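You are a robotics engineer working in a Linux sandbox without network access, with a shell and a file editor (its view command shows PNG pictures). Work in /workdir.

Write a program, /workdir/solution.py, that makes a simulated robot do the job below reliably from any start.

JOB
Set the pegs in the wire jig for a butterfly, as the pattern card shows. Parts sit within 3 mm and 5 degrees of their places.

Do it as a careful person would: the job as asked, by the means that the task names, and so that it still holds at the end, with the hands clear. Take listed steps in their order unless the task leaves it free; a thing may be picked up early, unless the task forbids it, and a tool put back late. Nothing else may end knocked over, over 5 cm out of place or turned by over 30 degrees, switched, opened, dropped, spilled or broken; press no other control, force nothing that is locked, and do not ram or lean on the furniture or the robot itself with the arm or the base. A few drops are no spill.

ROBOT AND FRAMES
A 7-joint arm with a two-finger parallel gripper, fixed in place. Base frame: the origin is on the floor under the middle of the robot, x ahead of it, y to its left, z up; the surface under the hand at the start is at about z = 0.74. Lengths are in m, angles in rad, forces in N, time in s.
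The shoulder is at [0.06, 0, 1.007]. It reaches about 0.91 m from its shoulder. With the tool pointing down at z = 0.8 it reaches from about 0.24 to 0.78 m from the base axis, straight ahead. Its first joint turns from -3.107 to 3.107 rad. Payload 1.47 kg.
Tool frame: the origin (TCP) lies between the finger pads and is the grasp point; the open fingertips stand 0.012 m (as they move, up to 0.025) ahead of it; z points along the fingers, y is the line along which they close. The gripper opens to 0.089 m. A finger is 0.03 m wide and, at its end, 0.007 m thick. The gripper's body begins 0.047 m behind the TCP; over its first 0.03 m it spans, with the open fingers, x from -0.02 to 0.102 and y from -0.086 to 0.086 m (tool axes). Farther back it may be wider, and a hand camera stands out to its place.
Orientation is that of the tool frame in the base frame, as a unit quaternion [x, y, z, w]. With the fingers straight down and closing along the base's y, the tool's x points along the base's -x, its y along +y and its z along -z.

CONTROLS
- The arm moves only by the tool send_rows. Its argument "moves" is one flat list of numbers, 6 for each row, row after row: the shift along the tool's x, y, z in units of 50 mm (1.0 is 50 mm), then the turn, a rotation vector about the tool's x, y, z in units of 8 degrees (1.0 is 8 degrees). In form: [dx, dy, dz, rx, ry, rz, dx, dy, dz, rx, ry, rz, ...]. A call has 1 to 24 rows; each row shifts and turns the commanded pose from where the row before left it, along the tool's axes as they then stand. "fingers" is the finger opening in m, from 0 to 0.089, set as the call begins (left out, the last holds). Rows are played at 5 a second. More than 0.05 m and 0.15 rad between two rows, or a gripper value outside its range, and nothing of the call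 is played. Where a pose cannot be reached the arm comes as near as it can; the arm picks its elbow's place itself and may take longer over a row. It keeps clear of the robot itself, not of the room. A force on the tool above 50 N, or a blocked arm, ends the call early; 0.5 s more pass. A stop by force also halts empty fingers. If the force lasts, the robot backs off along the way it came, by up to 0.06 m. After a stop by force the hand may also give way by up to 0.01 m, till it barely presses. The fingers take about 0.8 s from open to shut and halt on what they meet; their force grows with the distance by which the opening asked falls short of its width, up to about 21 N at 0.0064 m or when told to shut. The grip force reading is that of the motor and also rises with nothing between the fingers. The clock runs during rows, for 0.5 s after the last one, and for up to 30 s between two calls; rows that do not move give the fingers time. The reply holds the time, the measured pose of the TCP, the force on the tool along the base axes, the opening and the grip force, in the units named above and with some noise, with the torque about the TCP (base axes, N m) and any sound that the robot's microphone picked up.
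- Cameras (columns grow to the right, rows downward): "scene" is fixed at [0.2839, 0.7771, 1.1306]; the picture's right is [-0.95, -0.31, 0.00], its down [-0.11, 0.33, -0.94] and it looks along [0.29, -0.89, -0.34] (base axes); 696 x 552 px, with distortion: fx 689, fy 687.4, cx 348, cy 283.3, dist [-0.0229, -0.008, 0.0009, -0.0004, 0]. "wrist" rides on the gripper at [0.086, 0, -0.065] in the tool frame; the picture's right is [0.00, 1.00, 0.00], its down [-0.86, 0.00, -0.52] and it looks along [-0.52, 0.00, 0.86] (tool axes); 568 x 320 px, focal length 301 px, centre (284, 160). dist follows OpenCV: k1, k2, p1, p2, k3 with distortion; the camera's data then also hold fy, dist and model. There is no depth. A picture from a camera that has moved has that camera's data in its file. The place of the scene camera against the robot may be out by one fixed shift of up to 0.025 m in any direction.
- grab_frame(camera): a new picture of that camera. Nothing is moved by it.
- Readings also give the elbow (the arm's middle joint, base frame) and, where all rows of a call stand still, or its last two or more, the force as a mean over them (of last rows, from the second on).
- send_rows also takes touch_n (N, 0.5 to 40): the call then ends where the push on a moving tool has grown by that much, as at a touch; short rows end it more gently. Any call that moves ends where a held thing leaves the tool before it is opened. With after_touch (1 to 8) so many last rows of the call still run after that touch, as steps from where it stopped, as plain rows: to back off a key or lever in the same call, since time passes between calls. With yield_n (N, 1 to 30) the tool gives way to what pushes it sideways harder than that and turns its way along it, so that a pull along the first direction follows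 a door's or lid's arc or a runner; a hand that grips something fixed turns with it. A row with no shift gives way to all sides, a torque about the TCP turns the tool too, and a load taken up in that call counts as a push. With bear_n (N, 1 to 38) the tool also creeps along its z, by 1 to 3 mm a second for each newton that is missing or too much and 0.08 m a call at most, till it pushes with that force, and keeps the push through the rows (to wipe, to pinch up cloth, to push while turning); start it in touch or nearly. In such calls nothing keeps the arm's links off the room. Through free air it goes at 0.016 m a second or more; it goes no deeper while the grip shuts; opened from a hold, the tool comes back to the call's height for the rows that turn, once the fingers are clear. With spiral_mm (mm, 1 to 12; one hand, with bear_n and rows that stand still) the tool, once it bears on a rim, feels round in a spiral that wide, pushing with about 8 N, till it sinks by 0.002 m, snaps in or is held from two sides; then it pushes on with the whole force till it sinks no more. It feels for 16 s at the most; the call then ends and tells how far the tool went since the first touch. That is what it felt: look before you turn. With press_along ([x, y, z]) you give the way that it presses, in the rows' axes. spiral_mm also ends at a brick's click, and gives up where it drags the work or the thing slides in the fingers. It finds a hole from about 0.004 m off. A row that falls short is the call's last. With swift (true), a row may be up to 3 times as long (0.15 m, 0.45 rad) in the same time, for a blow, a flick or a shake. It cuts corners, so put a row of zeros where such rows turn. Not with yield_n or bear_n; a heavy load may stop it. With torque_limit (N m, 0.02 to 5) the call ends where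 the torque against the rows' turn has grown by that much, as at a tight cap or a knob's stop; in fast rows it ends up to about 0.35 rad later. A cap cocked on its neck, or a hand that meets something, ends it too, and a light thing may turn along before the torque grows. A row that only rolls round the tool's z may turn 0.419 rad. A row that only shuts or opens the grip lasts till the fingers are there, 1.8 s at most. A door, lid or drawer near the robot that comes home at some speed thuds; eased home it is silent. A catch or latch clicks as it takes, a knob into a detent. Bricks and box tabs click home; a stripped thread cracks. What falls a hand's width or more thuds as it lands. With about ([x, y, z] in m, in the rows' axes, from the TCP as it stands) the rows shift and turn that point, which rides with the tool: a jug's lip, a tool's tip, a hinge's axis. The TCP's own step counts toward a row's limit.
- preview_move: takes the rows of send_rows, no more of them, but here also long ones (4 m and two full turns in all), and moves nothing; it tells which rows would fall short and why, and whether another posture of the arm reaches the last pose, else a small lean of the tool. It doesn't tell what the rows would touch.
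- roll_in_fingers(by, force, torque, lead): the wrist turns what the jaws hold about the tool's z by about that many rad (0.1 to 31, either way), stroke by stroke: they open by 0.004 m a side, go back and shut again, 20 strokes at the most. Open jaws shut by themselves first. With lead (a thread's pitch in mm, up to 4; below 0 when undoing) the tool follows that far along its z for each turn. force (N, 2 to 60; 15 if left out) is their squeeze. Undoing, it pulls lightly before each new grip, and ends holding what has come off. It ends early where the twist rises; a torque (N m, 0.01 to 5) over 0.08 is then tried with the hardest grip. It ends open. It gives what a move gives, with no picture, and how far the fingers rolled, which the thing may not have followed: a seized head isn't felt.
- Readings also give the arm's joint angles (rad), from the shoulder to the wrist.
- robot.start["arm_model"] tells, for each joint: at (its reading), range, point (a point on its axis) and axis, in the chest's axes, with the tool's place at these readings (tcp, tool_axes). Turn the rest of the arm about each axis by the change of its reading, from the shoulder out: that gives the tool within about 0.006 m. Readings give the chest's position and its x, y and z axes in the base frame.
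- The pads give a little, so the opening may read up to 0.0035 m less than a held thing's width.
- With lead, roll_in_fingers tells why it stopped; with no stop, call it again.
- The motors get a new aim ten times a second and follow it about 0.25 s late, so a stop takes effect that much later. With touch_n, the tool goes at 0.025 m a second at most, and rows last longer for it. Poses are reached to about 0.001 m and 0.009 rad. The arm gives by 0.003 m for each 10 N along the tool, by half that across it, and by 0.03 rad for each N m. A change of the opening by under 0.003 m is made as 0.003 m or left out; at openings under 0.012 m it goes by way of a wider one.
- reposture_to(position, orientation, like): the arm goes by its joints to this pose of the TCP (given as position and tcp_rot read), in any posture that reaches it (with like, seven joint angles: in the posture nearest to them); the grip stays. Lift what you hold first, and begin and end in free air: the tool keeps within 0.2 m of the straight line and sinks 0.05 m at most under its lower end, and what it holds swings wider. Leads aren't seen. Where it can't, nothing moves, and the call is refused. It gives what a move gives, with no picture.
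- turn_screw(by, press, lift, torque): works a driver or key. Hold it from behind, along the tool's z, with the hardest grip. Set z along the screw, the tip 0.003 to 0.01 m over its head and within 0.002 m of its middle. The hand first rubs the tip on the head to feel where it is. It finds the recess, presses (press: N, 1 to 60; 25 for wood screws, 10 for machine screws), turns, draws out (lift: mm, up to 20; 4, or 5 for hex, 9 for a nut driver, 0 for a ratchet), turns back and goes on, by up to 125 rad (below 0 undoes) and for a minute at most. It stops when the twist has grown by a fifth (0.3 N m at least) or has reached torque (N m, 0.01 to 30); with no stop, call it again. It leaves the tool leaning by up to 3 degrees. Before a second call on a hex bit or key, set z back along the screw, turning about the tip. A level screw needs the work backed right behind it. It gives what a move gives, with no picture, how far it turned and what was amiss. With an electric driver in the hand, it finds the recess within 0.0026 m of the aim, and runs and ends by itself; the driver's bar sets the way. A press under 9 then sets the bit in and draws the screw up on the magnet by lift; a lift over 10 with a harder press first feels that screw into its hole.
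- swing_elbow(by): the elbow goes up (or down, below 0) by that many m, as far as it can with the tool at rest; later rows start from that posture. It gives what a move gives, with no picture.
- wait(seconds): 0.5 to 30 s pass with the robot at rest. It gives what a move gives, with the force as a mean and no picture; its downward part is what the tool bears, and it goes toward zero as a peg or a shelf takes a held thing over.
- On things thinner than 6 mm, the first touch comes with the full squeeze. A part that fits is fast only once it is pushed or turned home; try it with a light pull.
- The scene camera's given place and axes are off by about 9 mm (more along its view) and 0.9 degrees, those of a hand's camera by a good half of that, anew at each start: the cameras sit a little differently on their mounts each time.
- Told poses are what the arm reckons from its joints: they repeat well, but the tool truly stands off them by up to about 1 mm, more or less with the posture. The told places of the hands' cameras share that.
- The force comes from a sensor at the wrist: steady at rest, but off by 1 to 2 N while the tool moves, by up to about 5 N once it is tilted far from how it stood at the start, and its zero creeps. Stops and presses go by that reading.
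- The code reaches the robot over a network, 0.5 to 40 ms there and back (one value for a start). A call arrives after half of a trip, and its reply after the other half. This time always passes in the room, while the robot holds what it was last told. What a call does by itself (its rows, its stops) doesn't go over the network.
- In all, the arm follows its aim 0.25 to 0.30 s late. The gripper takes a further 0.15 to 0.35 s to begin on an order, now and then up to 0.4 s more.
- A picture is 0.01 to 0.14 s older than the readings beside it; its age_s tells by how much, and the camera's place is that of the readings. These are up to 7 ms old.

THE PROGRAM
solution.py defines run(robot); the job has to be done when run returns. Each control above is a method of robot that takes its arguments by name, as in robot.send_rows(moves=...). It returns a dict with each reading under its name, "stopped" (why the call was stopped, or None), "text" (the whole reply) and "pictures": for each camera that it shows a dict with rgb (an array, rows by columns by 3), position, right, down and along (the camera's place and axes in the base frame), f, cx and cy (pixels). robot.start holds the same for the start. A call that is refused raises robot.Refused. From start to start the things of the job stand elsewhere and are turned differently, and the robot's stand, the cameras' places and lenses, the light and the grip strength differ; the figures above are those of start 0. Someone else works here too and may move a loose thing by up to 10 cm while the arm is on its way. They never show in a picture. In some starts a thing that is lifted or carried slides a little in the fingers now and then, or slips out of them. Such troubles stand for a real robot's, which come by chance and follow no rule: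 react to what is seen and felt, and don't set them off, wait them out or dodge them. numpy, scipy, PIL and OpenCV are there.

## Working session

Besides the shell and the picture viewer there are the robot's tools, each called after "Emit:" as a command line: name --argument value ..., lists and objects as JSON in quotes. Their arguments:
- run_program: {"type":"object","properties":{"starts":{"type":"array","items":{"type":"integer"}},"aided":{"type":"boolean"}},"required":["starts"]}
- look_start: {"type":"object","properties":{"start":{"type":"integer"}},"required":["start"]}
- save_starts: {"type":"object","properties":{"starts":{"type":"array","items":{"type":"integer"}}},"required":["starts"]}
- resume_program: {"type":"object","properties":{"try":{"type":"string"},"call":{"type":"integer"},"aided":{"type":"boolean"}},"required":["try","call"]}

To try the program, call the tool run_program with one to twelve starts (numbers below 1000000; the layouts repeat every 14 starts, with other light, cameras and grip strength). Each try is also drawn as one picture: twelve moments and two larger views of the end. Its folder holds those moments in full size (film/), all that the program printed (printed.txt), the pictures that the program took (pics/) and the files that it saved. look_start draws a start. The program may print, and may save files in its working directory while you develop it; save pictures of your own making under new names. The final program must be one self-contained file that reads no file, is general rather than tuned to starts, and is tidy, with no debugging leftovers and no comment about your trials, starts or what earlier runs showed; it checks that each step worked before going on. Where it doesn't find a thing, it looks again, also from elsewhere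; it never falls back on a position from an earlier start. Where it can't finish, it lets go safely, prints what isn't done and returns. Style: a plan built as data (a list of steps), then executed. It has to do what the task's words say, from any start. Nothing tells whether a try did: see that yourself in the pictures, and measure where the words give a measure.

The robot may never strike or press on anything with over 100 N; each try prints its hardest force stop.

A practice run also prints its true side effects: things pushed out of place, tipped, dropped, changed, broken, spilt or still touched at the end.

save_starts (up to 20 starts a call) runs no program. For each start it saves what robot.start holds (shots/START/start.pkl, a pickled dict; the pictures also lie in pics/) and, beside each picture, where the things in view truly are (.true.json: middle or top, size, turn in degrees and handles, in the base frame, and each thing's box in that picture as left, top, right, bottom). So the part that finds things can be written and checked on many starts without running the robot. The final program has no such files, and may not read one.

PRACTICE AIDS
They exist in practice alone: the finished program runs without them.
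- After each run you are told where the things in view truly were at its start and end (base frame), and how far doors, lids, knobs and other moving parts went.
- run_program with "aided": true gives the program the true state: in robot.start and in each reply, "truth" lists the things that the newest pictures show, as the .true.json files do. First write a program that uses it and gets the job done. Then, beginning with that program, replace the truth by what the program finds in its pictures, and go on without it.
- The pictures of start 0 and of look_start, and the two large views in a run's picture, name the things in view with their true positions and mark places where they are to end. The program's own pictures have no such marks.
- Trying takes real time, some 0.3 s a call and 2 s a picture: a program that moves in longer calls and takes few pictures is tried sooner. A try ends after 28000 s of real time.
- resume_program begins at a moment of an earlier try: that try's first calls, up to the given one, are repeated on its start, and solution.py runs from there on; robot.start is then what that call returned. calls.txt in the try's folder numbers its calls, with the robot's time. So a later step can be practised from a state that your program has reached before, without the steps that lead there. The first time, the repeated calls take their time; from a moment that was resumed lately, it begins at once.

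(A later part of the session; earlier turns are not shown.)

```bash
cd /workdir; cat src/a_base.py src/b_view.py
```

```text
"""Set the pegs in the wire jig as the pattern card shows.

All lengths are in metres and all angles in radians, in the robot's base frame unless said otherwise.
"""
import copy
import time
from collections import Counter
from dataclasses import dataclass, field, replace

import cv2
import numpy as np
from scipy import ndimage
from scipy.linalg import block_diag
from scipy.optimize import least_squares
from scipy.spatial import cKDTree
from scipy.spatial.transform import Rotation

MM = 0.001
DEG = np.pi / 180
UP = np.array([0.0, 0.0, 1.0])
TOOL_DOWN = np.diag([-1.0, 1.0, -1.0])

TABLE_Z = 0.74
HEAD_RADIUS = {"yellow": 18 * MM, "blue": 12.5 * MM, "red": 8 * MM, "black": 5.5 * MM}
HEAD_LENGTH = 20 * MM
CHAMFER = 1 * MM
PIN_LENGTH = 10 * MM
PIN_RADIUS = 3 * MM

COLUMNS = "ABCDEFGHJ"
ROWS = 7
PITCH = 22 * MM
HOLE_RADIUS = 3.75 * MM
JIG_SIZE = np.array([230, 186, 16]) * MM
GRID = np.array([(i - 4, j - 3) for j in range(ROWS) for i in range(len(COLUMNS))], float)
HOLE_NAMES = [f"{column}{j + 1}" for j in range(ROWS) for column in COLUMNS]

BLOCK_SIZE = np.array([200, 110, 18]) * MM
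BLOCK_HOLES = np.array([(-75, -30), (-25, -30), (25, -30), (75, -30), (-60, 28), (0, 28), (60, 28)]) * MM

FULL_OPENING = 0.089
WORK_WIDTH = 0.52


class Trouble(Exception):
    """A step did not work out."""


# ---------------------------------------------------------------- geometry

def unit(v):
    return v / np.maximum(np.linalg.norm(v, axis=-1, keepdims=True), 1e-12)


def turn(vector):
    return Rotation.from_rotvec(vector).as_matrix()


def turn_vector(matrix):
    return Rotation.from_matrix(matrix).as_rotvec()


def heading(angle):
    return np.array([np.cos(angle), np.sin(angle), 0.0])


def wrap(angle):
    return (angle + np.pi) % (2 * np.pi) - np.pi


def angle_between(a, b):
    return np.arccos(np.clip(np.dot(a, b), -1, 1))


def across(axis):
    """Two unit vectors at right angles to an axis and to each other; the first is level."""
    side = np.cross(UP, axis)
    side = unit(side) if np.linalg.norm(side) > 1e-6 else np.array([0.0, 1.0, 0.0])
    return side, np.cross(axis, side)


@dataclass
class Pose:
    p: np.ndarray
    R: np.ndarray

    def __matmul__(self, other):
        return Pose(self.p + self.R @ other.p, self.R @ other.R)

    def inverse(self):
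        return Pose(-self.R.T @ self.p, self.R.T)

    def outward(self, points):
        """Points of this frame in the frame around it."""
        return points @ self.R.T + self.p

    def inward(self, points):
        """Points of the frame around it in this frame."""
        return (points - self.p) @ self.R

    def shifted(self, by):
        return Pose(self.p + by, self.R)

    @property
    def yaw(self):
        return np.arctan2(self.R[1, 0], self.R[0, 0])


def level_pose(x, y, z, yaw):
    return Pose(np.array([x, y, z], float), turn(UP * yaw))


def nudge(six):
    """The pose given by a shift and a rotation vector."""
    return Pose(np.asarray(six[:3], float), turn(six[3:6]))


HALF_TURN = level_pose(0, 0, 0, np.pi)


def tool_axes(yaw, lean=0.0):
    """Fingers down with the camera looking along yaw; a positive lean points them forward."""
    return turn(UP * yaw) @ turn([0, -lean, 0]) @ TOOL_DOWN


def box_corners(low, high):
    return np.array([(x, y, z) for x in (low[0], high[0]) for y in (low[1], high[1]) for z in (low[2], high[2])])


def box_distance(points, low, high):
    """Signed distance from a box that is square to the points' axes."""
    over = np.maximum(np.asarray(low) - points, points - np.asarray(high))
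    return np.linalg.norm(np.maximum(over, 0), axis=-1) + np.minimum(over.max(axis=-1), 0)


# ---------------------------------------------------------------- the hand and the arm

def fingertip(opening):
    """How far the fingertips stand ahead of the TCP; they swing on a linkage."""
    return np.sqrt(0.055 ** 2 - (opening / 2 - 0.009) ** 2) - 0.0295


def finger_boxes(opening):
    """Blade, root and linkage of both fingers as (low, high) corners in the tool frame."""
    tip, boxes = fingertip(opening), []
    for half_width, thickness, back, front in ((15, 7, 42, 0), (15, 13, 55, 16), (12, 43, 95, 50)):
        for side in (1, -1):
            y = sorted((side * opening / 2, side * (opening / 2 + thickness * MM)))
            boxes.append(((-half_width * MM, y[0], tip - back * MM), (half_width * MM, y[1], tip - front * MM)))
    return boxes


BODY_BOXES = [
    ((-0.022, -0.052, -0.080), (0.022, 0.052, -0.047)),
    ((-0.038, -0.052, -0.150), (0.038, 0.052, -0.080)),
    ((-0.053, -0.020, -0.115), (-0.020, 0.020, -0.072)),
    ((0.070, -0.016, -0.095), (0.106, 0.016, -0.054)),
    ((-0.042, -0.042, -0.290), (0.042, 0.042, -0.150)),
]


def hand_corners(opening):
    """The points of the hand that would meet a flat face first; the fingertips' corners are rounded."""
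    corners = np.vstack([box_corners(*box) for box in finger_boxes(opening) + BODY_BOXES])
    front = corners[:, 2] == corners[:, 2].max()
    return np.vstack([corners[~front], corners[front] - 2 * MM * UP, corners[front] * [13 / 15, 1, 1]])


class Kinematics:
    """Forward and inverse kinematics for many poses at once, with the elbow kept up."""

    def __init__(self, start):
        model, chest = start["arm_model"], np.array(start["chest position"])
        self.at = np.array(model["at"])
        self.limits = np.array(model["range"])
        self.points = np.array(model["point"]) + chest
        self.axes = unit(np.array(model["axis"]))
        self.tool = Pose(np.array(model["tcp"]) + chest, turn(turn_vector(np.array(model["tool_axes"]).T)))

    def forward(self, q):
        """TCP positions, tool axes, and each joint's point and axis, for rows of joint angles."""
        R, p, points, axes = np.tile(np.eye(3), (len(q), 1, 1)), np.zeros((len(q), 3)), [], []
        for i in range(7):
            points.append(R @ self.points[i] + p)
            axes.append(R @ self.axes[i])
            R = R @ turn(np.outer(q[:, i] - self.at[i], self.axes[i]))
            p = points[-1] - R @ self.points[i]
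        return R @ self.tool.p + p, R @ self.tool.R, np.stack(points, 1), np.stack(axes, 1)

    def solve(self, poses, near=None):
        """Joint angles for each pose, near the given ones or else in an easy posture, and whether they reach it."""
        p, R = np.array([pose.p for pose in poses]), np.array([pose.R for pose in poses])
        if near is not None:
            return self.descend(p, R, np.tile(near, (len(p), 1)))
        (bent, bent_ok), (raised, raised_ok) = (self.descend(p, R, self.guess(p, R, wrist)) for wrist in (0.9, -0.6))
        bent_ok, raised_ok = bent_ok & self.easy(bent), raised_ok & self.easy(raised)
        better = raised_ok & (~bent_ok | (np.abs(raised[:, 4]) < np.abs(bent[:, 4]) - 0.1))
        return np.where(better[:, None], raised, bent), bent_ok | raised_ok

    def guess(self, p, R, wrist):
        """Postures that face the poses, with the wrist bent by that much."""
        offset = p - self.points[0]
        q = np.tile([0.0, 0.35, 0.0, 1.9, 0.0, wrist, 0.0], (len(p), 1))
        q[:, 0] = np.arctan2(offset[:, 1], offset[:, 0])
        miss = Rotation.from_matrix(self.forward(q)[1].transpose(0, 2, 1) @ R).as_quat()
        q[:, 6] = 2 * np.arctan2(miss[:, 2], miss[:, 3])
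        return q

    def path(self, start, end, count):
        """The tool's poses while the joints go straight from one posture to another, without the ends."""
        return [Pose(p, R) for p, R in zip(*self.forward(np.linspace(start, end, count + 2)[1:-1])[:2])]

    def descend(self, p, R, q):
        """Damped least squares from the postures q."""
        for step in range(40):
            q[:, 6] = wrap(q[:, 6])
            now_p, now_R, points, axes = self.forward(q)
            error = np.hstack([p - now_p, 0.3 * turn_vector(R @ now_R.transpose(0, 2, 1))])
            J = np.concatenate([np.cross(axes, now_p[:, None] - points), 0.3 * axes], 2)
            inverse = J @ np.linalg.inv(J.transpose(0, 2, 1) @ J + (1e-3 if step < 10 else 2e-5) * np.eye(6))
            wish = np.zeros_like(q)
            if step < 32:
                wish[:, 2] = -0.5 * q[:, 2]
                if step >= 12:
                    wish[:, 6] = -4 * np.sign(q[:, 6]) * np.maximum(np.abs(q[:, 6]) - 2.7, 0)
            error_left = error - np.einsum("nj,njk->nk", wish, J)
            change = wish + np.einsum("njk,nk->nj", inverse, error_left)
            q += change * np.minimum(1, 0.35 / np.abs(change).max(axis=1, keepdims=True))
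        inside = ((q > self.limits[:, 0] + 0.15) & (q < self.limits[:, 1] - 0.15)).all(axis=1)
        return q, inside & (np.linalg.norm(error, axis=1) < 5e-4)

    @staticmethod
    def easy(q):
        """Whether postures keep the elbow up and bent, and the wrist well away from its limits."""
        return (np.abs(q[:, 2]) < 0.8) & (q[:, 3] > 0.68) & (np.abs(q[:, 4]) < 2.2) & (np.abs(q[:, 6]) < 2.88)
# ---------------------------------------------------------------- pictures

def told_camera(picture):
    axes = np.array([picture["right"], picture["down"], picture["along"]]).T
    return Pose(np.array(picture["position"], float), turn(turn_vector(axes)))


@dataclass
class Calibration:
    """The camera's told place on the tool, its true place against the told one, and its colour cast."""
    mount: Pose
    correction: Pose = field(default_factory=lambda: nudge(np.zeros(6)))
    cast: np.ndarray = field(default_factory=lambda: np.zeros(3))


class View:
    """One picture of the wrist camera, with the pose that it was taken from."""

    def __init__(self, picture, opening, calibration):
        self.rgb = picture["rgb"].astype(np.float32)
        self.focal = picture["f"]
        self.centre = np.array([picture["cx"], picture["cy"]]) - 0.5
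        self.told = told_camera(picture)
        self.tool = self.told @ calibration.mount.inverse()
        self.opening = opening
        self.calibrate(calibration)

    def calibrate(self, calibration):
        self.camera = self.told @ calibration.correction
        self.fingers = self.cover([self.tool.outward(box_corners(*box)) for box in finger_boxes(self.opening)])
        self.free = 1 - cv2.dilate(self.fingers, np.ones((11, 11), np.uint8))
        self.shade = np.log(self.rgb.mean(axis=2) + 12)
        red, green, blue = cv2.split(np.log(cv2.GaussianBlur(self.rgb, (0, 0), 0.6) + 12) - np.float32(calibration.cast))
        self.warmth = red - blue
        hues = {"red": red - 2 * green + blue - 0.3, "yellow": 2.1 * green - 1.1 * red - blue - 0.27, "blue": blue - red - 0.2}
        self.hues = {colour: np.clip(hue / 0.3 + 0.5, 0, 1) for colour, hue in hues.items()}
        darkness = -(red + green + blue) / 3
        self.looks = dict(self.hues, blue=0.5 * darkness - 1.5 * np.clip(self.warmth, -0.3, 0.6),
                          black=darkness - 2 * np.minimum(np.maximum(self.warmth, -2 * self.warmth), 0.6))
        self.plain = np.float32(np.max(list(hues.values()), axis=0) < 0)

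    def seen_from(self, frame):
        """The same picture with the camera's place given in another frame."""
        other = copy.copy(self)
        other.camera = frame.inverse() @ self.camera
        return other

    def project(self, points):
        local = self.camera.inward(points)
        return local[..., :2] / np.maximum(local[..., 2:], 1e-3) * self.focal + self.centre

    def rays(self, pixels):
        flat = (np.asarray(pixels, float) - self.centre) / self.focal
        return unit(np.concatenate([flat, np.ones_like(flat[..., :1])], axis=-1)) @ self.camera.R.T

    def at_height(self, pixels, z):
        rays = self.rays(pixels)
        return self.camera.p + rays * (z - self.camera.p[2]) / np.minimum(rays[..., 2:], -1e-3)

    def scale(self, point):
        """Pixels per metre at a point."""
        return self.focal / np.maximum(self.camera.inward(point)[..., 2], 1e-3)

    def cover(self, solids):
        """A mask of the convex solids given by their corners."""
        mask = np.zeros(self.rgb.shape[:2], np.uint8)
        for corners in solids:
            corners = corners[self.camera.inward(corners)[:, 2] > 0.01]
            if len(corners) > 2:
                cv2.fillConvexPoly(mask, cv2.convexHull(np.rint(self.project(corners) * 8).astype(np.int32)), 1, shift=3)
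        return mask.astype(np.float32)

    def shows(self, points):
        """Whether points are in the picture and not behind the fingers."""
        return sample(self.free, self.project(points)) > 0.99


def sample(image, pixels):
    """The image at fractional pixels; zero outside it."""
    flat = np.asarray(pixels, np.float32).reshape(-1, 2)
    padded = np.resize(flat, (len(flat) // 512 + 1, 512, 2)) if len(flat) else np.zeros((1, 512, 2), np.float32)
    values = cv2.remap(image, padded, None, cv2.INTER_LINEAR).reshape(-1, *image.shape[2:])
    return values[:len(flat)].reshape(pixels.shape[:-1] + image.shape[2:])


def level_grid(view, z, step):
    """Points of the level plane at z around the middle of the picture, and their pixels."""
    middle = view.at_height(view.centre, z)
    span = np.arange(-0.36, 0.36, step)
    plane = np.stack(np.broadcast_arrays(middle[0] + span[:, None], middle[1] + span, z), axis=-1)
    return plane, view.project(plane)


def disc(diameter):
    return cv2.getStructuringElement(cv2.MORPH_ELLIPSE, (diameter, diameter))


def dark_spots(view, z, radius, contrast):
    """Small dark spots of about that radius on the level plane at z."""
    plane, pixels = level_grid(view, z, radius / 3)
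    shade = sample(view.shade, pixels)
    usable = ndimage.minimum_filter(sample(view.free, pixels), 9) > 0.99
    hollow = cv2.morphologyEx(cv2.GaussianBlur(shade, (0, 0), 0.8), cv2.MORPH_BLACKHAT, disc(11))
    hollow = cv2.GaussianBlur(hollow, (0, 0), 1.8)
    ring = np.zeros((15, 15), np.uint8)
    cv2.circle(ring, (7, 7), 7, 1)
    peaks = (hollow == ndimage.maximum_filter(hollow, 9)) & (hollow > contrast) & usable
    peaks &= (cv2.dilate(hollow, ring) < 0.7 * hollow) & (view.scale(plane) * radius > 1.2)
    return plane[peaks]


def match_pattern(view, spots, pattern, z, span, stretch):
    """Level poses at which a pattern of holes fits the spots, as (score, pose), the best first.

    A hole that has its spot counts for a pose, and one in plain view that has none counts against it.
    Pairs of spots that lie span apart give the guesses; stretch is the share by which the height may be off.
    """
    tolerance = 3 * MM
    steps = pattern[:, None] - pattern
    firsts, seconds = np.nonzero(np.abs(np.linalg.norm(steps, axis=2) - span) < MM)
    pairs = spots[:, None, :2] - spots[:, :2]
    heads, tails = np.nonzero(np.triu(np.abs(np.linalg.norm(pairs, axis=2) - span) < 1.5 * MM + stretch * span))
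    if not len(heads):
        return []
    some = np.linspace(0, len(heads) - 1, min(len(heads), 5000 // len(firsts))).astype(int)
    holes, marks = pattern @ [1, 1j], spots[:, :2] @ [1, 1j]
    spin = (marks[heads[some]] - marks[tails[some]])[:, None] / (holes[firsts] - holes[seconds])
    shift = (marks[heads[some], None] - spin * holes[firsts]).ravel()
    spin = spin.ravel()
    tree = cKDTree(spots[:, :2])
    for reach in (2 * tolerance, 2 * tolerance, tolerance, tolerance):
        placed = shift[:, None] + spin[:, None] * holes
        points = np.stack([placed.real, placed.imag, np.full(placed.shape, z)], axis=-1)
        gap, nearest = tree.query(points[..., :2], distance_upper_bound=reach)
        hit = np.isfinite(gap)
        share = hit / np.maximum(hit.sum(axis=1, keepdims=True), 1)
        found = marks[np.where(hit, nearest, 0)]
        hole_mean, found_mean = share @ holes, (share * found).sum(axis=1)
        arms = holes - hole_mean[:, None]
        spin = (share * found * np.conj(arms)).sum(axis=1) / ((share * np.abs(arms) ** 2).sum(axis=1) + 1e-12) + 1e-12
        spin *= np.clip(np.abs(spin), 1 - stretch, 1 + stretch) / np.abs(spin)
        shift = found_mean - spin * hole_mean
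    score = np.where(hit, 1 - 0.5 * (np.minimum(gap, reach) / reach) ** 2, -0.5 * view.shows(points)).sum(axis=1)
    centres = view.camera.p + (np.c_[shift.real, shift.imag, np.full(len(shift), z)] - view.camera.p) / np.abs(spin)[:, None]
    return [(score[i], level_pose(*centres[i], np.angle(spin[i]))) for i in np.argsort(-score)[:200]]


def hole_pixels(view, holes, radius, reach):
    """Where the rims of level holes really lie in the picture, and how clear each of them is."""
    step = reach / 12
    spokes = np.array([heading(a) for a in np.arange(20) * 18 * DEG])
    radii = radius + np.arange(-19, 20) * step
    profile = sample(view.shade, view.project(holes[:, None, None] + spokes[:, None] * radii[:, None]))
    slope = ndimage.gaussian_filter1d(profile, 0.25 * MM / step, axis=2, order=1) * MM / step
    edge = np.sqrt(np.maximum(slope, -0.5 * slope) + 0.01) * (radii > 0)
    shifts = np.array([(x, y, 0) for x in range(-12, 13) for y in range(-12, 13)], float)
    along = shifts @ spokes.T
    index = np.rint(along + 19).astype(int)
    score = edge[:, np.arange(20), index].mean(axis=2)
    weight = np.maximum(score - 0.9 * score.max(axis=1, keepdims=True), 0) + 1e-12
    centres = holes + weight @ shifts * step / weight.sum(axis=1, keepdims=True)
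    clarity = score.max(axis=1) * view.shows(holes[:, None] + spokes * 1.5 * radius).all(axis=1)
    return view.project(centres), clarity


def fit_holes(view, pose, pattern, radius, usable=True, free_tilt=False):
    """The pose of a plate that fits the rims of its holes, and how many of them agree with it."""
    flat = np.c_[pattern, np.zeros(len(pattern))]
    stiffness = np.array([1, 1, 30, 30, 30, 1] if free_tilt else [1, 1, 3e3, 2e3, 2e3, 1], float)
    agree = np.zeros(len(pattern), bool)
    for reach in (3 * MM, 1.2 * MM):
        pixels, clarity = hole_pixels(view, pose.outward(flat), radius, reach)
        good = (clarity > 0.25) & usable
        if good.sum() < 3:
            return pose, 0
        def misses(six, base=pose):
            return view.project((base @ nudge(six)).outward(flat[good])) - pixels[good]
        six = least_squares(lambda six: np.r_[misses(six).ravel(), six * stiffness], np.zeros(6),
                            loss="soft_l1", f_scale=0.3, x_scale=[MM] * 3 + [0.01] * 3).x
        agree = np.linalg.norm(misses(six), axis=1) < 0.9
        pose = pose @ nudge(six)
    return pose, int(agree.sum())


def ink(view, pose, y):
    """How much print there is along a line in the jig's long margin; None if that is out of view."""
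    strip = np.stack(np.broadcast_arrays(np.arange(-95, 96)[:, None] * MM, y + np.arange(-5, 6) * MM, 0), axis=-1)
    points = pose.outward(strip)
    shown = view.shows(points).all(axis=1)
    if shown.sum() < 90:
        return None
    shade = sample(view.shade, view.project(points))
    return np.abs(shade - ndimage.median_filter(shade, (25, 1)))[shown].mean()


def off_plate(view, pose):
    """How many points just inside the jig's outline, at this pose, have another hue than its middle."""
    middles = pose.outward(np.c_[(GRID + 0.5) * PITCH, np.zeros(len(GRID))])
    x, y = JIG_SIZE[:2] / 2 - 5 * MM
    rim = pose.outward(np.array([point for t in np.linspace(-1, 1, 12)
                                 for point in ((t * x, y, 0), (t * x, -y, 0), (x, t * y, 0), (-x, t * y, 0))]))
    inside, border = (sample(view.warmth, view.project(points[view.shows(points)])) for points in (middles, rim))
    return np.sum(np.abs(border - np.median(inside)) > 0.2) if len(inside) else len(rim)


def find_jig(view, z, stretch, before=None):
    """The pose of the jig's top, with x along the letters and y along the numbers, or None.

    The letters stand beside row 1 only, which tells the way round; if they can't be seen, the pose before does.
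    """
    matches = match_pattern(view, dark_spots(view, z, HOLE_RADIUS, 0.07), GRID * PITCH, z, PITCH, stretch)
    distinct = []
    for score, pose in matches:
        if score > max(12, matches[0][0] - 12) and not any(same_plate(pose, other) for _, other in distinct):
            distinct.append((score - 0.7 * off_plate(view, pose), pose))
    if not distinct:
        return None
    best = max(score for score, _ in distinct)
    likely = [pose for score, pose in distinct if score > best - 3]
    if before is not None:
        known = [pose for pose in likely if same_plate(pose, before, 11 * MM + stretch * 0.02)]
        if known:
            return known[0] if np.cos(known[0].yaw - before.yaw) > 0 else known[0] @ HALF_TURN
    near, far = (ink(view, likely[0], side * (JIG_SIZE[1] / 2 - 8 * MM)) for side in (-1, 1))
    if len(likely) > 1 or near is None or far is None or max(near, far) < 1.5 * min(near, far):
        return None
    return likely[0] if near > far else likely[0] @ HALF_TURN


def same_plate(a, b, within=8 * MM):
    return np.linalg.norm((a.p - b.p)[:2]) < within and abs(np.sin(a.yaw - b.yaw)) < 0.1


def solve_hand_eye(sightings, jig):
    """The camera's true pose against its told one, and the jig's pose, from (view, jig as seen) pairs."""
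    def misses(x):
        correction, plate = nudge(x), level_pose(*x[6:])
        out = [x[:3] / (0.01), x[3:6] / (1 * DEG)]
        for view, seen in sightings:
            now = view.told @ correction @ view.camera.inverse() @ seen
            out += [(now.p - plate.p) / (0.4 * MM), turn_vector(now.R @ plate.R.T) / (0.12 * DEG)]
        return np.concatenate(out)
    fit = least_squares(misses, np.r_[np.zeros(6), jig.p, jig.yaw], loss="soft_l1", f_scale=2, x_scale=MM)
    return nudge(fit.x), level_pose(*fit.x[6:]), np.sqrt(np.mean(fit.fun[6:] ** 2))


def colour_cast(views, jig):
    """The camera's colour cast, from the grey of the jig."""
    between = jig.outward(np.c_[(GRID + 0.5) * PITCH, np.zeros(len(GRID))])
    colours = np.log(np.vstack([sample(view.rgb, view.project(between[view.shows(between)])) for view in views]) + 12)
    return np.median(colours - colours.mean(axis=1, keepdims=True), axis=0)
```

```bash
cd /workdir; cat src/c_things.py src/d_find.py
```

```text
# ---------------------------------------------------------------- the things on the table

@dataclass(eq=False)
class Box:
    """A solid box, given by the pose of its top and its corners in that frame."""
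    pose: Pose
    low: np.ndarray
    high: np.ndarray
    holes: np.ndarray = None

    def distance(self, points):
        return box_distance(self.pose.inward(points), self.low, self.high)

    def corners(self):
        return self.pose.outward(box_corners(self.low, self.high))

    def outline(self):
        """Points along the edges of the top."""
        x, y = (np.linspace(low, high, int((high - low) / (5 * MM))) for low, high in zip(self.low[:2], self.high[:2]))
        flat = [(a, b) for a in x for b in y[[0, -1]]] + [(a, b) for a in x[[0, -1]] for b in y]
        return self.pose.outward(np.c_[flat, np.zeros(len(flat))])

    def hole_points(self):
        return self.pose.outward(np.c_[self.holes, np.zeros(len(self.holes))])

    def hides(self, eye, points):
        """Whether the box stands between the eye and the points."""
        origin = self.pose.inward(eye)
        rays = self.pose.inward(points) - origin + 1e-12
        a, b = (self.low - origin) / rays, (self.high - MM * UP - origin) / rays
        return np.minimum(a, b).max(axis=-1) < np.minimum(np.maximum(a, b).min(axis=-1), 0.995)


def plate(pose, size, holes):
    return Box(pose, size * [-0.5, -0.5, -1], size * [0.5, 0.5, 0], holes)


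def jig_at(pose):
    return plate(pose, JIG_SIZE, GRID * PITCH)


def block_at(pose):
    return plate(pose, BLOCK_SIZE, BLOCK_HOLES)


@dataclass(eq=False)
class Peg:
    """A peg, given by the middle of its head and the direction from there to its pin."""
    colour: str
    middle: np.ndarray
    axis: np.ndarray

    @property
    def radius(self):
        return HEAD_RADIUS[self.colour]

    @property
    def tip(self):
        return self.middle + self.axis * (HEAD_LENGTH / 2 + PIN_LENGTH)

    @property
    def tilt(self):
        return angle_between(self.axis, -UP)

    def carried(self, pose):
        return Peg(self.colour, pose.outward(self.middle), pose.R @ self.axis)

    def ring(self, along, radius, count):
        side, other = across(self.axis)
        angles = np.arange(count)[:, None] * 2 * np.pi / count
        return self.middle + along * self.axis + radius * (np.cos(angles) * side + np.sin(angles) * other)

    def head_points(self, count=8):
        return np.vstack([self.ring(end * HEAD_LENGTH / 2, self.radius, count) for end in (-1, 0, 1)])

    def surface(self):
        return np.vstack([self.head_points(16), self.ring(HEAD_LENGTH / 2 + PIN_LENGTH, PIN_RADIUS, 4)])

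    def distance(self, points):
        """Signed distance from the head."""
        along = (points - self.middle) @ self.axis
        out = np.linalg.norm(points - self.middle - along[..., None] * self.axis, axis=-1)
        return box_distance(np.stack([along, out], axis=-1), [-HEAD_LENGTH / 2, -1], [HEAD_LENGTH / 2, self.radius])

    def overlaps(self, other):
        return other.distance(np.vstack([self.head_points(), self.middle])).min() < -2 * MM

    def outline(self, view, count):
        """Points along the head's outline as a camera sees it, and their outward normals in the picture."""
        rims = np.vstack([self.ring(end * (HEAD_LENGTH / 2 - back), self.radius - CHAMFER + back, 32)
                          for end in (-1, 1) for back in (0, CHAMFER)])
        pixels = view.project(rims)
        hull = cv2.convexHull(pixels.astype(np.float32), returnPoints=False)[:, 0]
        sides = pixels[np.roll(hull, -1)] - pixels[hull]
        ends = np.r_[0, np.cumsum(np.linalg.norm(sides, axis=1))]
        place = np.interp((np.arange(count) + 0.5) / count * ends[-1], ends, np.arange(len(ends)))
        side, share = place.astype(int) % len(hull), place[:, None] % 1
        points = rims[hull[side]] * (1 - share) + rims[np.roll(hull, -1)[side]] * share
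        return points, unit(sides[side, ::-1] * [1, -1])


@dataclass
class Table:
    """What is known of the things on the table, and the poses at which something has gone wrong."""
    middle: np.ndarray
    z: float = TABLE_Z
    jig: Box = None
    card: Box = None
    blocks: list = field(default_factory=list)
    loose: list = field(default_factory=list)
    seated: dict = field(default_factory=dict)
    failed: list = field(default_factory=list)

    @property
    def plates(self):
        return ([self.jig] if self.jig else []) + self.blocks

    @property
    def boxes(self):
        return self.plates + ([self.card] if self.card else [])

    def hole(self, name):
        return self.jig.hole_points()[HOLE_NAMES.index(name)]

    def seat(self, name, colour):
        """A peg as it stands in that hole of the jig."""
        return Peg(colour, self.hole(name) + UP * HEAD_LENGTH / 2, -UP)

    @property
    def pegs(self):
        return self.loose + [self.seat(name, colour) for name, colour in self.seated.items()]

    def failures(self, peg):
        return sum(np.linalg.norm((pose.p - peg.middle)[:2]) < 0.025 for pose in self.failed)

    def height(self, points):
        """The height of whatever flat top lies under the points."""
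        z = np.full(points.shape[:-1], self.z)
        for box in self.plates:
            z[(np.abs(box.pose.inward(points)[..., :2]) < box.high[:2]).all(axis=-1)] = box.pose.p[2]
        return z

    def in_sight(self, view, points):
        shown = view.shows(points)
        for box in self.boxes:
            shown &= ~box.hides(view.camera.p, points)
        return shown
# ---------------------------------------------------------------- finding the card, the blocks and the pegs

LEAST_SUPPORT = 0.58
CARD_PITCH = 32.8 * MM
CARD_DOT_RADIUS = 3.5 * MM
CARD_SLOPE = 60 * DEG
CARD_BOUNDS = np.array([(-0.172, -0.142, -0.12), (0.275, 0.172, 0)])


def card_marks(view, pose):
    """For each node of the card's lattice the colour of its disc, "" for a bare dot, or None if neither is there."""
    nodes = pose.outward(np.c_[GRID * CARD_PITCH, np.zeros(len(GRID))])
    spokes = np.array([heading(a) for a in (np.arange(8) + 0.5) * 45 * DEG]) @ pose.R.T
    rings = nodes[:, None] + 6.3 * MM * spokes
    paper = np.percentile(sample(view.shade, view.project(nodes[:, None] + 14 * MM * spokes)), 80, axis=1)
    ring_shade = sample(view.shade, view.project(rings)) - paper[:, None]
    centre_shade = sample(view.shade, view.project(nodes)) - paper
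    marks = []
    for ring, shade, centre in zip(rings, ring_shade, centre_shade):
        hues = [colour for colour, hue in view.hues.items() if np.median(sample(hue, view.project(ring))) > 0.5]
        if not view.shows(ring).all():
            marks.append(None)
        elif hues or np.sort(shade)[-2] < -0.35:
            marks.append(hues[0] if hues else "black")
        else:
            marks.append("" if centre < np.sort(shade)[1] - 0.15 else None)
    return marks


def read_card(view, near):
    """The card that leans back at about that point, facing the robot, and its pattern as {hole: colour}; or None."""
    for yaw in np.array([0, 8, -8, 16, -16, 24, -24, 32, -32]) * DEG:
        frame = Pose(near, turn(UP * (yaw - np.pi / 2)) @ turn([CARD_SLOPE, 0, 0]))
        square = view.seen_from(frame)
        spots = dark_spots(square, 0, CARD_DOT_RADIUS, 0.07)
        tried = []
        for score, pose in match_pattern(square, spots, GRID * CARD_PITCH, 0, CARD_PITCH, 0.25):
            if score < 15 or len(tried) == 4 or any(same_plate(pose, other, 0.015) for other in tried):
                continue
            tried.append(pose)
            pose = pose if np.cos(pose.yaw) > 0 else pose @ HALF_TURN
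            for _ in range(2):
                pose = fit_holes(square, pose, GRID * CARD_PITCH, CARD_DOT_RADIUS, free_tilt=True)[0]
            marks = card_marks(view, frame @ pose)
            if None not in marks:
                return Box(frame @ pose, *CARD_BOUNDS), {name: mark for name, mark in zip(HOLE_NAMES, marks) if mark}
    return None


def peg_blobs(view, colour, z):
    """Points on the level plane at z where the picture has a patch that may be a peg of that colour."""
    step = 1.5 * MM
    plane, pixels = level_grid(view, z, step)
    look, free = sample(view.hues.get(colour, view.looks[colour]), pixels), sample(view.free, pixels) > 0.99
    free &= view.scale(plane) * np.abs(view.rays(pixels)[..., 2]) > 500
    if colour == "black":
        look = cv2.morphologyEx(np.where(free, look, look[free].max()), cv2.MORPH_OPEN, disc(5))
        look = cv2.morphologyEx(look, cv2.MORPH_TOPHAT, disc(13))
        patches = (look > 0.25) & (look > 0.6 * ndimage.maximum_filter(look, 11))
    else:
        patches = look > 0.5
    labels, count = ndimage.label(patches & free)
    areas = np.bincount(labels.ravel())[1:] * step ** 2
    centres = np.c_[[ndimage.mean(plane[..., k], labels, np.arange(count) + 1) for k in range(3)]].T.reshape(-1, 3)
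    return centres[(areas > 1.2 * HEAD_RADIUS[colour] ** 2) & (areas < 30 * HEAD_RADIUS[colour] ** 2)]


def find_blocks(views, table):
    """The peg blocks, by the pattern of their holes; a hole with a peg in it counts as well."""
    z, guesses = table.z + BLOCK_SIZE[2], []
    for view in views:
        spots = np.vstack([dark_spots(view, z, HOLE_RADIUS, 0.12)] + [peg_blobs(view, colour, z + 0.008) for colour in HEAD_RADIUS])
        spots = spots[(table.jig.distance(spots) > 0.01) & (table.card.distance(spots) > 0.01)]
        for span in (0.05, 0.06):
            guesses += [(score, pose, view) for score, pose in match_pattern(view, spots, BLOCK_HOLES, z, span, 0.02)[:20]]
    blocks = []
    for score, pose, view in sorted(guesses, key=lambda guess: -guess[0]):
        block = block_at(Pose(np.r_[pose.p[:2], z], pose.R))
        if score > 4.3 and all(other.distance(block.hole_points()).min() > 0.01 for other in blocks + [table.jig]):
            blocks.append(block_at(fit_holes(view, block.pose, BLOCK_HOLES, HOLE_RADIUS)[0]))
    return blocks


def contrast(view, colour, pixels, normals, reach):
    """How much more the picture looks like that colour inside an outline than outside it, from -1 to 1."""
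    inside, outside = pixels - reach * normals, pixels + reach * normals
    step = np.tanh((sample(view.looks[colour], inside) - sample(view.looks[colour], outside)) / 0.45)
    return step * (0.3 + 0.7 * sample(view.plain, outside)) if colour == "black" else step


def support(peg, views, visible, shifts=np.zeros((1, 3)), reach=1.2 * MM):
    """For each shift of the peg: the mean contrast along its outlines, and the share of them that is in sight."""
    total, shown = np.zeros(len(shifts)), np.zeros(len(shifts))
    for view in views:
        points, normals = peg.outline(view, 28)
        points = points + shifts[:, None]
        seen = visible(view, points)
        total += (contrast(view, peg.colour, view.project(points), normals, reach * view.scale(peg.middle)) * seen).mean(axis=1)
        shown += seen.mean(axis=1)
    return total / len(views), shown / len(views)


def resting_poses(colour):
    """The ways in which a peg can rest on a flat top, as (height of the head's middle, axis)."""
    radius, half = HEAD_RADIUS[colour], HEAD_LENGTH / 2
    poses = [(half + PIN_LENGTH, -UP), (half, UP)] + [(radius, heading(yaw)) for yaw in np.arange(0, 180, 15) * DEG]
    lean = np.arctan2(PIN_LENGTH, radius - PIN_RADIUS)
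    if lean < 50 * DEG:
        height = radius * np.sin(lean) + half * np.cos(lean)
        poses += [(height, heading(yaw) * np.sin(lean) - UP * np.cos(lean)) for yaw in np.arange(0, 360, 24) * DEG]
    return poses


def fit_outline(peg, views, visible, play):
    """The peg moved so that its outlines lie on the edges in the pictures.

    visible(view, points) tells which points count. play holds the likely sizes of the change, as the columns of a
    matrix with six rows: a shift of the middle, and a turn about it.
    """
    def moved(x):
        change = play @ x
        return Pose(peg.middle + change[:3], turn(change[3:])) @ Pose(-peg.middle, np.eye(3))
    x, offsets = np.zeros(play.shape[1]), np.linspace(-1, 1, 21)
    for reach in (2.5 * MM, 1.5 * MM, 1.2 * MM):
        rows, misses, weights = [], [], []
        now = peg.carried(moved(x))
        for view in views:
            points, normals = now.outline(view, 60)
            pixels, scale = view.project(points), view.scale(now.middle)
            steps = offsets * max(reach * scale, 2)
            profile = sample(view.looks[peg.colour], pixels[:, None] + normals[:, None] * steps[:, None])
            fall = np.maximum(profile[:, :-4] - profile[:, 4:], 0)
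            peak = np.maximum(fall - 0.7 * fall.max(axis=1, keepdims=True), 0) + 1e-9
            misses.append(peak @ steps[2:-2] / peak.sum(axis=1))
            weights.append(np.tanh(fall.sum(axis=1) / 1.6) ** 2 * visible(view, points))
            motions = [0.01 * (change[:3] + np.cross(change[3:], points - now.middle)) for change in play.T]
            rows.append(np.stack([((view.project(points + m) - pixels) * normals).sum(axis=1) / 0.01 for m in motions], 1))
        rows, misses, weights = np.vstack(rows), np.concatenate(misses), np.concatenate(weights)
        rows, step = np.c_[rows, np.full(len(rows), 0.3)], np.zeros(len(x) + 1)
        for softness in (3, 1.5, 0.8, 0.8):
            weighted = rows.T * weights / (1 + ((misses - rows @ step) / softness) ** 2)
            step = np.linalg.solve(weighted @ rows + np.eye(len(step)), weighted @ misses - np.r_[x, 0])
        x = x + step[:-1]
    return peg.carried(moved(x))


def resting_play(peg, slack=1 * DEG):
    """How far the true pose of a resting peg may be from a guess at it."""
    side, other = across(peg.axis)
    leaning = 20 * DEG < peg.tilt < 70 * DEG
    turns = [max(slack, leaning * 10 * DEG) * side, max(slack, (abs(peg.axis[2]) < 0.95) * 10 * DEG) * other]
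    return block_diag(np.diag([3, 3, 1]) * MM, np.transpose(turns))


def pin_contrast(peg, views, table):
    """How much more detail the pictures have across the place of the pin than beside it."""
    total = 0
    for view in views:
        line = peg.middle + peg.axis * (HEAD_LENGTH / 2 + np.arange(2, 10)[:, None] * MM)
        side = unit(np.cross(peg.axis, peg.middle - view.camera.p))
        profile = sample(view.shade, view.project(line[:, None] + side * np.arange(-7, 7.1, 0.5)[:, None] * MM))
        towards = unit(view.camera.p - peg.middle)
        clear = np.linalg.norm(np.cross(towards, peg.axis)) * np.arange(2, 10) * MM > -peg.radius * (towards @ peg.axis)
        seen = table.in_sight(view, line) & clear
        if seen.sum() >= 3:
            bends = np.abs(np.diff(profile[seen].mean(axis=0), 2))
            total += seen.mean() * (bends[6:-6].sum() - np.r_[bends[:5], bends[-5:]].sum())
    return total


def fit_resting(colour, near, views, table, span=7.5 * MM):
    """The resting peg near that point which fits the pictures best, and its support; or (None, 0)."""
    views = [view for view in views if view.shows(near)]
    steps = np.arange(-span, span + 1e-6, 1.5 * MM)
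    shifts = np.array([(x, y, 0) for x in steps for y in steps])
    floors = table.height(near + shifts)
    guesses = []
    for floor in np.unique(floors) if views else []:
        for height, axis in resting_poses(colour):
            peg, places = Peg(colour, np.r_[near[:2], floor + height], axis), shifts[floors == floor]
            for box in table.plates:
                places = places[box.distance(peg.head_points() + places[:, None]).min(axis=1) > -2.5 * MM]
            if len(places):
                scores = support(peg, views, table.in_sight, places, 1.8 * MM)[0]
                guesses.append((scores.max(), replace(peg, middle=peg.middle + places[scores.argmax()])))
    guesses.sort(key=lambda guess: -guess[0])
    fits = []
    for rough, guess in guesses[:3]:
        for slack, penalty in ((0.5 * DEG, 0), (15 * DEG, 0.1)) if rough > max(0.1, 0.85 * guesses[0][0]) else ():
            peg = fit_outline(guess, views, table.in_sight, resting_play(guess, slack))
            (score,), (shown,) = support(peg, views, table.in_sight)
            fits.append((score - penalty * shown, score / max(shown, min(1, 1.2 / len(views))), peg))
    if not fits:
        return None, 0
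    _, score, peg = max(fits, key=lambda fit: fit[0])
    if abs(peg.axis[2]) < 0.35:
        peg = max(peg, replace(peg, axis=-peg.axis), key=lambda way: pin_contrast(way, views, table))
    elif peg.axis[2] > 0.9 and any(np.linalg.norm((box.hole_points() - peg.middle)[:, :2], axis=1).min() < 3 * MM
                                   for box in table.plates):
        peg = replace(peg, axis=-peg.axis)
    return peg, score


def find_pegs(views, table, known):
    """The pegs that the pictures show besides the known ones: where the rays to patches of a colour meet."""
    found, levels = list(known), table.z + np.array([7, 17, 27, 37]) * MM
    for colour in HEAD_RADIUS:
        pixels = [view.project(peg_blobs(view, colour, levels[1])) for view in views]
        points = np.array([np.vstack([view.at_height(blobs, z) for view, blobs in zip(views, pixels)]) for z in levels])
        points = points[:, (table.card.distance(points[0]) > 5 * MM) & (np.abs(points[1] - table.middle) < [0.35, 0.6, 1]).all(axis=1)]
        while points.size:
            closeness = np.maximum(1 - np.sum((points[:, :, None] - points[:, None]) ** 2, axis=3) / (9 * MM) ** 2, 0)
            level, first = np.unravel_index(closeness.sum(axis=2).argmax(), points.shape[:2])
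            group = closeness[level, first] > 0
            near, points = points[level, group].mean(axis=0), points[:, ~group]
            watching = sorted((view for view in views if table.in_sight(view, near + 5 * MM * UP)), key=lambda view: -view.scale(near))
            if group.sum() < max(2, 0.3 * len(watching)):
                continue
            if all(np.linalg.norm((near - peg.middle)[:2]) > peg.radius + 4 * MM for peg in found):
                peg, score = fit_resting(colour, near, watching[:6], table)
                if score > LEAST_SUPPORT and not any(peg.overlaps(other) for other in found):
                    found.append(peg)
    return found[len(known):]


def agreement(peg, views, visible):
    """The mean contrast along those parts of the peg's outlines that are in sight; 0 if too little is."""
    (score,), (shown,) = support(peg, views, visible)
    return score / max(shown, 0.4 / len(views))


def is_seated(peg, views, table):
    """Whether the pictures show that peg standing fully in its hole."""
    views = [view for view in views if table.in_sight(view, peg.head_points()).mean() > 0.6]
    if not views:
        return False
    fitted = fit_outline(peg, views, table.in_sight, np.eye(6, 3) * [0.3 * MM, 0.3 * MM, 2 * MM])
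    return agreement(fitted, views, table.in_sight) > 0.5 and np.linalg.norm(fitted.middle - peg.middle) < 2.5 * MM


def beside_fingers(view, points):
    return sample(1 - cv2.dilate(view.fingers, disc(5)), view.project(points)) > 0.99


def fit_held(held, view):
    """The peg in the tool's frame as the picture shows it between the fingers.

    One picture tells little of the place along the pads, so that is only changed if the peg has plainly slid.
    """
    view = view.seen_from(view.tool)
    steps = np.arange(-9, 9.1, 1.5) * MM
    shifts = np.array([(x, 0, z) for x in steps for z in steps])
    guesses = []
    for swing in np.arange(-48, 49, 8) * DEG:
        peg = replace(held, axis=turn([0, swing, 0]) @ held.axis)
        scores, shown = support(peg, [view], beside_fingers, shifts, 1.5 * MM)
        scores = scores / np.maximum(shown, 0.35) - 12 * np.linalg.norm(shifts, axis=1) - 0.25 * abs(swing)
        guesses.append((scores.max(), replace(peg, middle=peg.middle + shifts[scores.argmax()])))
    guess = max(guesses, key=lambda guess: guess[0])[1]
    play = np.eye(6)[:, [0, 1, 2, 4]]
    stayed = fit_outline(held, [view], beside_fingers, play * [1.5 * MM, 0.6 * MM, 0.1 * MM, 0.1 * DEG])
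    slid = fit_outline(guess, [view], beside_fingers, play * [1 * MM, 0.6 * MM, 0.5 * MM, 2 * DEG])
    if agreement(slid, [view], beside_fingers) > max(0.4, agreement(stayed, [view], beside_fingers) + 0.2):
        return slid
    change = stayed.middle - held.middle
    return replace(held, middle=held.middle + change * [abs(change[0]) > 3 * MM, 1, 0])
```

```bash
cd /workdir; cat src/e_arm.py src/f_plan.py
```

```text
# ---------------------------------------------------------------- moving

class Arm:
    """The robot's controls, with moves given as poses in the base frame."""

    def __init__(self, robot):
        self.robot = robot
        self.reply = robot.start
        self.kinematics = Kinematics(robot.start)
        self.aim = Pose(self.pose.p, self.kinematics.tool.R)
        self.calibration = Calibration(self.aim.inverse() @ told_camera(robot.start["pictures"]["wrist"]))

    @property
    def pose(self):
        return Pose(np.array(self.reply["position"], float), Rotation.from_quat(self.reply["tcp_rot"]).as_matrix())

    @property
    def joints(self):
        return np.array(self.reply["joint angles"], float)

    @property
    def opening(self):
        return self.reply["gripper_width"]

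    @property
    def force(self):
        return np.array(self.reply["wrist_force"], float)

    def picture(self):
        time.sleep(0.3)
        picture = self.robot.grab_frame(camera="wrist")["pictures"]["wrist"]
        return View(picture, self.opening, self.calibration)

    def rest(self, seconds=0.5):
        self.reply = self.robot.wait(seconds=seconds)

    def fingers(self, opening):
        self.reply = self.robot.send_rows(moves=[0.0] * 18, fingers=float(np.clip(opening, 0, FULL_OPENING)))

    def move(self, goal, step=0.03, **options):
        """Go along a straight line. Returns why the arm stopped on the way, or None."""
        start = self.aim
        shift, spin = goal.p - start.p, turn_vector(start.R.T @ goal.R)
        count = int(max(1, np.ceil(np.linalg.norm(shift) / step), np.ceil(np.linalg.norm(spin) / 0.12)))
        rows = [np.r_[shift @ start.R @ turn(spin * i / count) / 0.05, spin / (8 * DEG)] / count for i in range(count)]
        for first in range(0, count, 24):
            self.reply = self.robot.send_rows(moves=np.ravel(rows[first:first + 24]).tolist(), **options)
            if self.reply["stopped"]:
                self.aim = self.pose
                if "on the row's line" in self.reply["stopped"] and np.linalg.norm(spin) < 0.01:
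                    self.aim = Pose(start.p + unit(shift) * np.dot(self.pose.p - start.p, unit(shift)), goal.R)
                return self.reply["stopped"]
        self.aim = goal
        return None

    def swing(self, goal, joints, splits=4):
        """Go by the joints through free air; a swing that is refused is tried in two halves."""
        try:
            self.reply = self.robot.reposture_to(position=goal.p.tolist(), like=joints.tolist(),
                                                 orientation=Rotation.from_matrix(goal.R).as_quat().tolist())
        except self.robot.Refused:
            if not splits:
                return self.move(goal)
            halfway = self.kinematics.path(self.joints, joints, 1)[0], (self.joints + joints) / 2
            return self.swing(*halfway, splits - 1) or self.swing(goal, joints, splits - 1)
        self.aim = self.pose if self.reply["stopped"] else goal
        return self.reply["stopped"]

    def press(self, rows, **options):
        """Press gently straight down for so many rows."""
        self.reply = self.robot.send_rows(moves=[0.0] * 6 * rows, bear_n=4, press_along=(-self.aim.R[2]).tolist(), **options)
        self.aim = Pose(self.pose.p, self.aim.R)
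# ---------------------------------------------------------------- planning grips and ways

CRUISE = 60 * MM
GRIP_PLAY = 10 * MM
PLACING_WEIGHT = 2


def stacked(poses, points):
    """The tool's points in the base frame, for each of the poses."""
    return np.array([pose.outward(points) for pose in poses])


def body_points(opening, held):
    return hand_corners(opening) if held is None else np.vstack([hand_corners(opening), held.surface()])


def clearance(poses, opening, table, boxes, pegs=()):
    """For each pose of the tool, how far the hand stays from the boxes, the pegs and the sides of the work area."""
    corners = stacked(poses, hand_corners(opening))
    room = WORK_WIDTH - np.abs(corners[..., 1] - table.middle[1]).max(axis=1)
    for box in boxes:
        room = np.minimum(room, box.distance(corners).min(axis=1))
    points = np.vstack([box.outline() for box in boxes] + [peg.surface() for peg in pegs] + [np.zeros((1, 3))])
    local = np.array([pose.inward(points) for pose in poses])
    for low, high in finger_boxes(opening) + BODY_BOXES:
        near = np.nonzero(((local > np.array(low) - 0.03) & (local < np.array(high) + 0.03)).all(axis=2))
        np.minimum.at(room, near[0], box_distance(local[near], low, high))
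    return room


def aloft(pose, opening, held, table):
    """The pose lifted till the hand and what it holds are above everything on the table."""
    return pose.shifted(UP * max(0, table.z + CRUISE - pose.outward(body_points(opening, held))[:, 2].min()))


def in_free_air(poses, opening, held, table, slack=10 * MM):
    """For each pose, whether the hand and what it holds are above the things on the table and clear of the card."""
    points, card = stacked(poses, body_points(opening, held)), [table.card] if table.card else []
    free = (points[..., 2].min(axis=1) > table.z + CRUISE - slack) & (clearance(poses, opening, table, card) > 20 * MM - slack)
    return free & (table.card.distance(points).min(axis=1) > 20 * MM - slack) if card else free


def next_stop(kinematics, start, goal, opening, held, table):
    """The goal, or a stop on the way to it, that the joints reach through free air. All are (pose, joints)."""
    for _ in range(5):
        path = kinematics.path(start[1], goal[1], 13)
        if in_free_air(path, opening, held, table).all():
            return goal
        between = aloft(Pose((start[0].p + goal[0].p) / 2, path[6].R), opening, held, table)
        inward = -unit(between.p * [1, 1, 0])
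        options = [between.shifted(UP * up + inward * back) for back in (0, 0.03, -0.05, 0.07, 0.13) for up in (0.01, 0.05)]
        joints, reached = kinematics.solve(options, (start[1] + goal[1]) / 2)
        usable = np.flatnonzero(reached & in_free_air(options, opening, held, table, 0))
        if not len(usable):
            break
        goal = options[usable[0]], joints[usable[0]]
    raise Trouble("there is no free way for the arm")


def tool_pose(peg, held, like):
    """The tool's pose, turned as little as may be from those axes, at which the held peg is where this peg is."""
    axis = like @ held.axis
    R = turn(unit(np.cross(axis, peg.axis)) * angle_between(axis, peg.axis)) @ like
    return Pose(peg.middle - R @ held.middle, R)


def tool_poses(peg, held):
    """Such poses all round the peg's axis, as far as the fingers point more down than sideways."""
    first = np.c_[(*across(peg.axis), peg.axis)] @ np.c_[(*across(held.axis), held.axis)].T
    return [Pose(peg.middle - R @ held.middle, R) for R in turn(np.outer(np.arange(0, 360, 15) * DEG, peg.axis)) @ first
            if R[2, 2] < -np.cos(62 * DEG) and abs(R[2, 1]) < np.sin(35 * DEG)]


def drawn_back(pose):
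    """The pose from which the open fingers slide down past a peg to this one."""
    closing = pose.R[:, 1]
    return pose.shifted(25 * MM * unit(UP - closing[2] * closing))


def grip_width(held):
    """The opening of the fingers on a peg that is given in the tool's frame."""
    return HEAD_LENGTH + PIN_LENGTH if abs(held.axis[1]) > 0.5 else 2 * held.radius


def side_grips(colour, slant):
    """Ways to hold a peg by the sides of its head, with its pin at that angle to the fingers, as (cost, held peg)."""
    tip, axis = fingertip(2 * HEAD_RADIUS[colour]), np.array([np.sin(slant), 0, np.cos(slant)])
    middles = np.array([(x * MM, 0, tip - back * MM) for x in range(-12, 13, 2) for back in range(-4, 11)])
    line = middles[:, None] + axis * np.linspace(-0.5, 0.5, 41)[:, None] * HEAD_LENGTH
    between = (np.abs(line[..., 0]) < 14 * MM) & (line[..., 2] < tip - 0.3 * MM)
    length = between.mean(axis=1) * HEAD_LENGTH
    depth = np.where(between, np.minimum(tip - line[..., 2], 15 * MM - np.abs(line[..., 0])), 0).max(axis=1)
    cost = (np.maximum(13 * MM - length, 0) / (5 * MM)) ** 2 + (np.maximum(6 * MM - depth, 0) / (3 * MM)) ** 2
    cost += 0.4 * np.abs(middles[:, 0]) / (12 * MM)
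    return [(cost[i], Peg(colour, middles[i], axis)) for i in np.flatnonzero((length > 6.5 * MM) & (depth > 3 * MM))]


def end_grips(colour, way):
    """Ways to hold a peg between its top and the tip of its pin, for one that lies along a wall."""
    z = fingertip(HEAD_LENGTH + PIN_LENGTH) - min(HEAD_RADIUS[colour] - 1.2 * MM, 7 * MM)
    return [(3 + abs(x) / 12, Peg(colour, np.array([x * MM, -way * PIN_LENGTH / 2, z]), np.array([0, way, 0])))
            for x in (0, 4, -4, 8, -8, 12, -12)]


def fitting_grips(peg, goal, table):
    """A choice of grips that keep the fingers off the flat tops under the peg and under its goal, the best first."""
    families = [side_grips(peg.colour, slant) for slant in np.arange(-180, 180, 15) * DEG]
    choice = []
    for options in families + [end_grips(peg.colour, way) for way in (1.0, -1.0)]:
        middles, corners = np.array([held.middle for _, held in options]), hand_corners(grip_width(options[0][1]))
        gaps, leans = [], 0
        for place, weight in ((peg, 1), (goal, PLACING_WEIGHT)):
            poses = tool_poses(place, options[0][1])
            if poses:
                R = min(poses, key=lambda pose: pose.R[2, 2]).R
                gaps.append(place.middle[2] + (corners @ R[2]).min() - middles @ R[2] - table.height(place.middle))
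                leans += weight * lean_cost(R)
        if len(gaps) == 2:
            gap = np.min(gaps, axis=0)
            costs = np.array([cost for cost, _ in options]) + 0.5 * np.maximum(1 - gap / (2.5 * MM), 0) ** 2
            kept = []
            for i in np.argsort(costs):
                if gap[i] > 0.8 * MM and all(np.linalg.norm(middles[i] - middles[k]) > 3.5 * MM for k in kept):
                    kept.append(i)
            choice += [(costs[i] + leans, costs[i], options[i][1]) for i in kept[:7]]
    return sorted(choice, key=lambda grip: grip[0])


def lean_cost(R):
    return (np.arccos(np.clip(-R[2, 2], -1, 1)) / (45 * DEG)) ** 2 + 2 * R[2, 1] ** 2


def rate_poses(kinematics, place, held, opening, table, others):
    """The usable tool poses for a held peg at that place, with their joint angles and their costs."""
    poses = tool_poses(place, held)
    poses = [pose for pose in poses if pose.outward(hand_corners(opening))[:, 2].min() > table.z + 0.5 * MM]
    if not poses:
        return [], np.zeros((0, 7)), np.zeros(0)
    room = np.minimum(clearance(poses, opening, table, table.boxes, others), 0.02)
    lifted = [aloft(drawn_back(pose), opening, held, table) for pose in poses]
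    usable = (room > 1.5 * MM) & in_free_air(lifted, FULL_OPENING, held, table, 5 * MM)
    joints = np.zeros((len(poses), 7))
    if usable.any():
        low, low_reached = kinematics.solve(poses + lifted)
        joints, high = np.split(low, 2)
        usable &= low_reached.reshape(2, -1).all(axis=0) & (np.abs(joints - high).max(axis=1) < 0.6)
    costs = np.array([lean_cost(pose.R) for pose in poses]) + 1.5 * np.maximum(1 - room / (7 * MM), 0) ** 2 + 0.2 * (1 - room / 0.02)
    costs += [3 * sum(np.linalg.norm(pose.p - other.p) < 0.015 and np.trace(pose.R.T @ other.R) > 2.85 for other in table.failed)
              for pose in poses]
    return [pose for pose, fine in zip(poses, usable) if fine], joints[usable], costs[usable]


@dataclass
class Carry:
    """How one peg gets from where it is to its goal with a single grip."""
    cost: float
    goal: Peg
    held: Peg
    opening: float
    pick: Pose
    place: Pose


def plan_carry(kinematics, peg, goal, table, limit=np.inf):
    """The cheapest carry of a peg to that goal, if there is one that costs less than the limit."""
    others, best = [other for other in table.pegs if other is not peg], None
    for least, grip_cost, held in fitting_grips(peg, goal, table):
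        if least > limit - 0.45:
            break
        for play in (GRIP_PLAY, GRIP_PLAY / 2):
            opening = grip_width(held) + play
            picks, pick_joints, pick_costs = rate_poses(kinematics, peg, held, opening, table, others)
            if picks:
                break
        else:
            continue
        places, place_joints, place_costs = rate_poses(kinematics, goal, held, grip_width(held) + GRIP_PLAY, table, others)
        costs = pick_costs[:, None] + PLACING_WEIGHT * place_costs + 0.1 * np.abs(pick_joints[:, None] - place_joints).max(axis=2)
        costs += grip_cost + (play < GRIP_PLAY)
        if costs.size and costs.min() < limit:
            i, k = np.unravel_index(costs.argmin(), costs.shape)
            limit, best = costs.min(), Carry(costs.min(), goal, held, opening, picks[i], places[k])
    return best


def free_spots(table, near):
    """Points on the bare table in front of the things, those with the most room and nearest to a point first."""
    spots = np.array([(table.middle[0] - back, table.middle[1] + y, table.z)
                      for back in (0.17, 0.21) for y in np.arange(-0.28, 0.29, 0.07)])
    room = np.min([thing.distance(spots) for thing in table.boxes + table.pegs], axis=0)
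    return spots[np.argsort(np.maximum(0.07 - room, 0) * 20 + np.linalg.norm(spots - near, axis=1))]


def plan_step(kinematics, peg, seat, table):
    """The next carry for a peg: into its hole if one grip does that well, else to a spot where it is easier to take."""
    seat = replace(seat, middle=seat.middle + 2 * MM * UP)
    best = plan_carry(kinematics, peg, seat, table)
    if best and best.cost < 4:
        return best
    spots, limit = free_spots(table, peg.middle)[:3], best.cost - 3 if best else np.inf
    goals = [Peg(peg.colour, spots[0] + UP * (PIN_LENGTH + HEAD_LENGTH / 2), -UP)]
    goals += [Peg(peg.colour, spot + UP * peg.radius, heading(np.arctan2(spot[1], spot[0]) + side * DEG))
              for spot in spots for side in (45, -45)]
    rest = replace(table, loose=[other for other in table.loose if other is not peg])
    for goal in goals:
        first = plan_carry(kinematics, peg, goal, table, limit)
        second = first and plan_carry(kinematics, goal, seat, rest, limit + 3 - first.cost)
        if second:
            limit, best = first.cost + second.cost - 4, first
    return best
```

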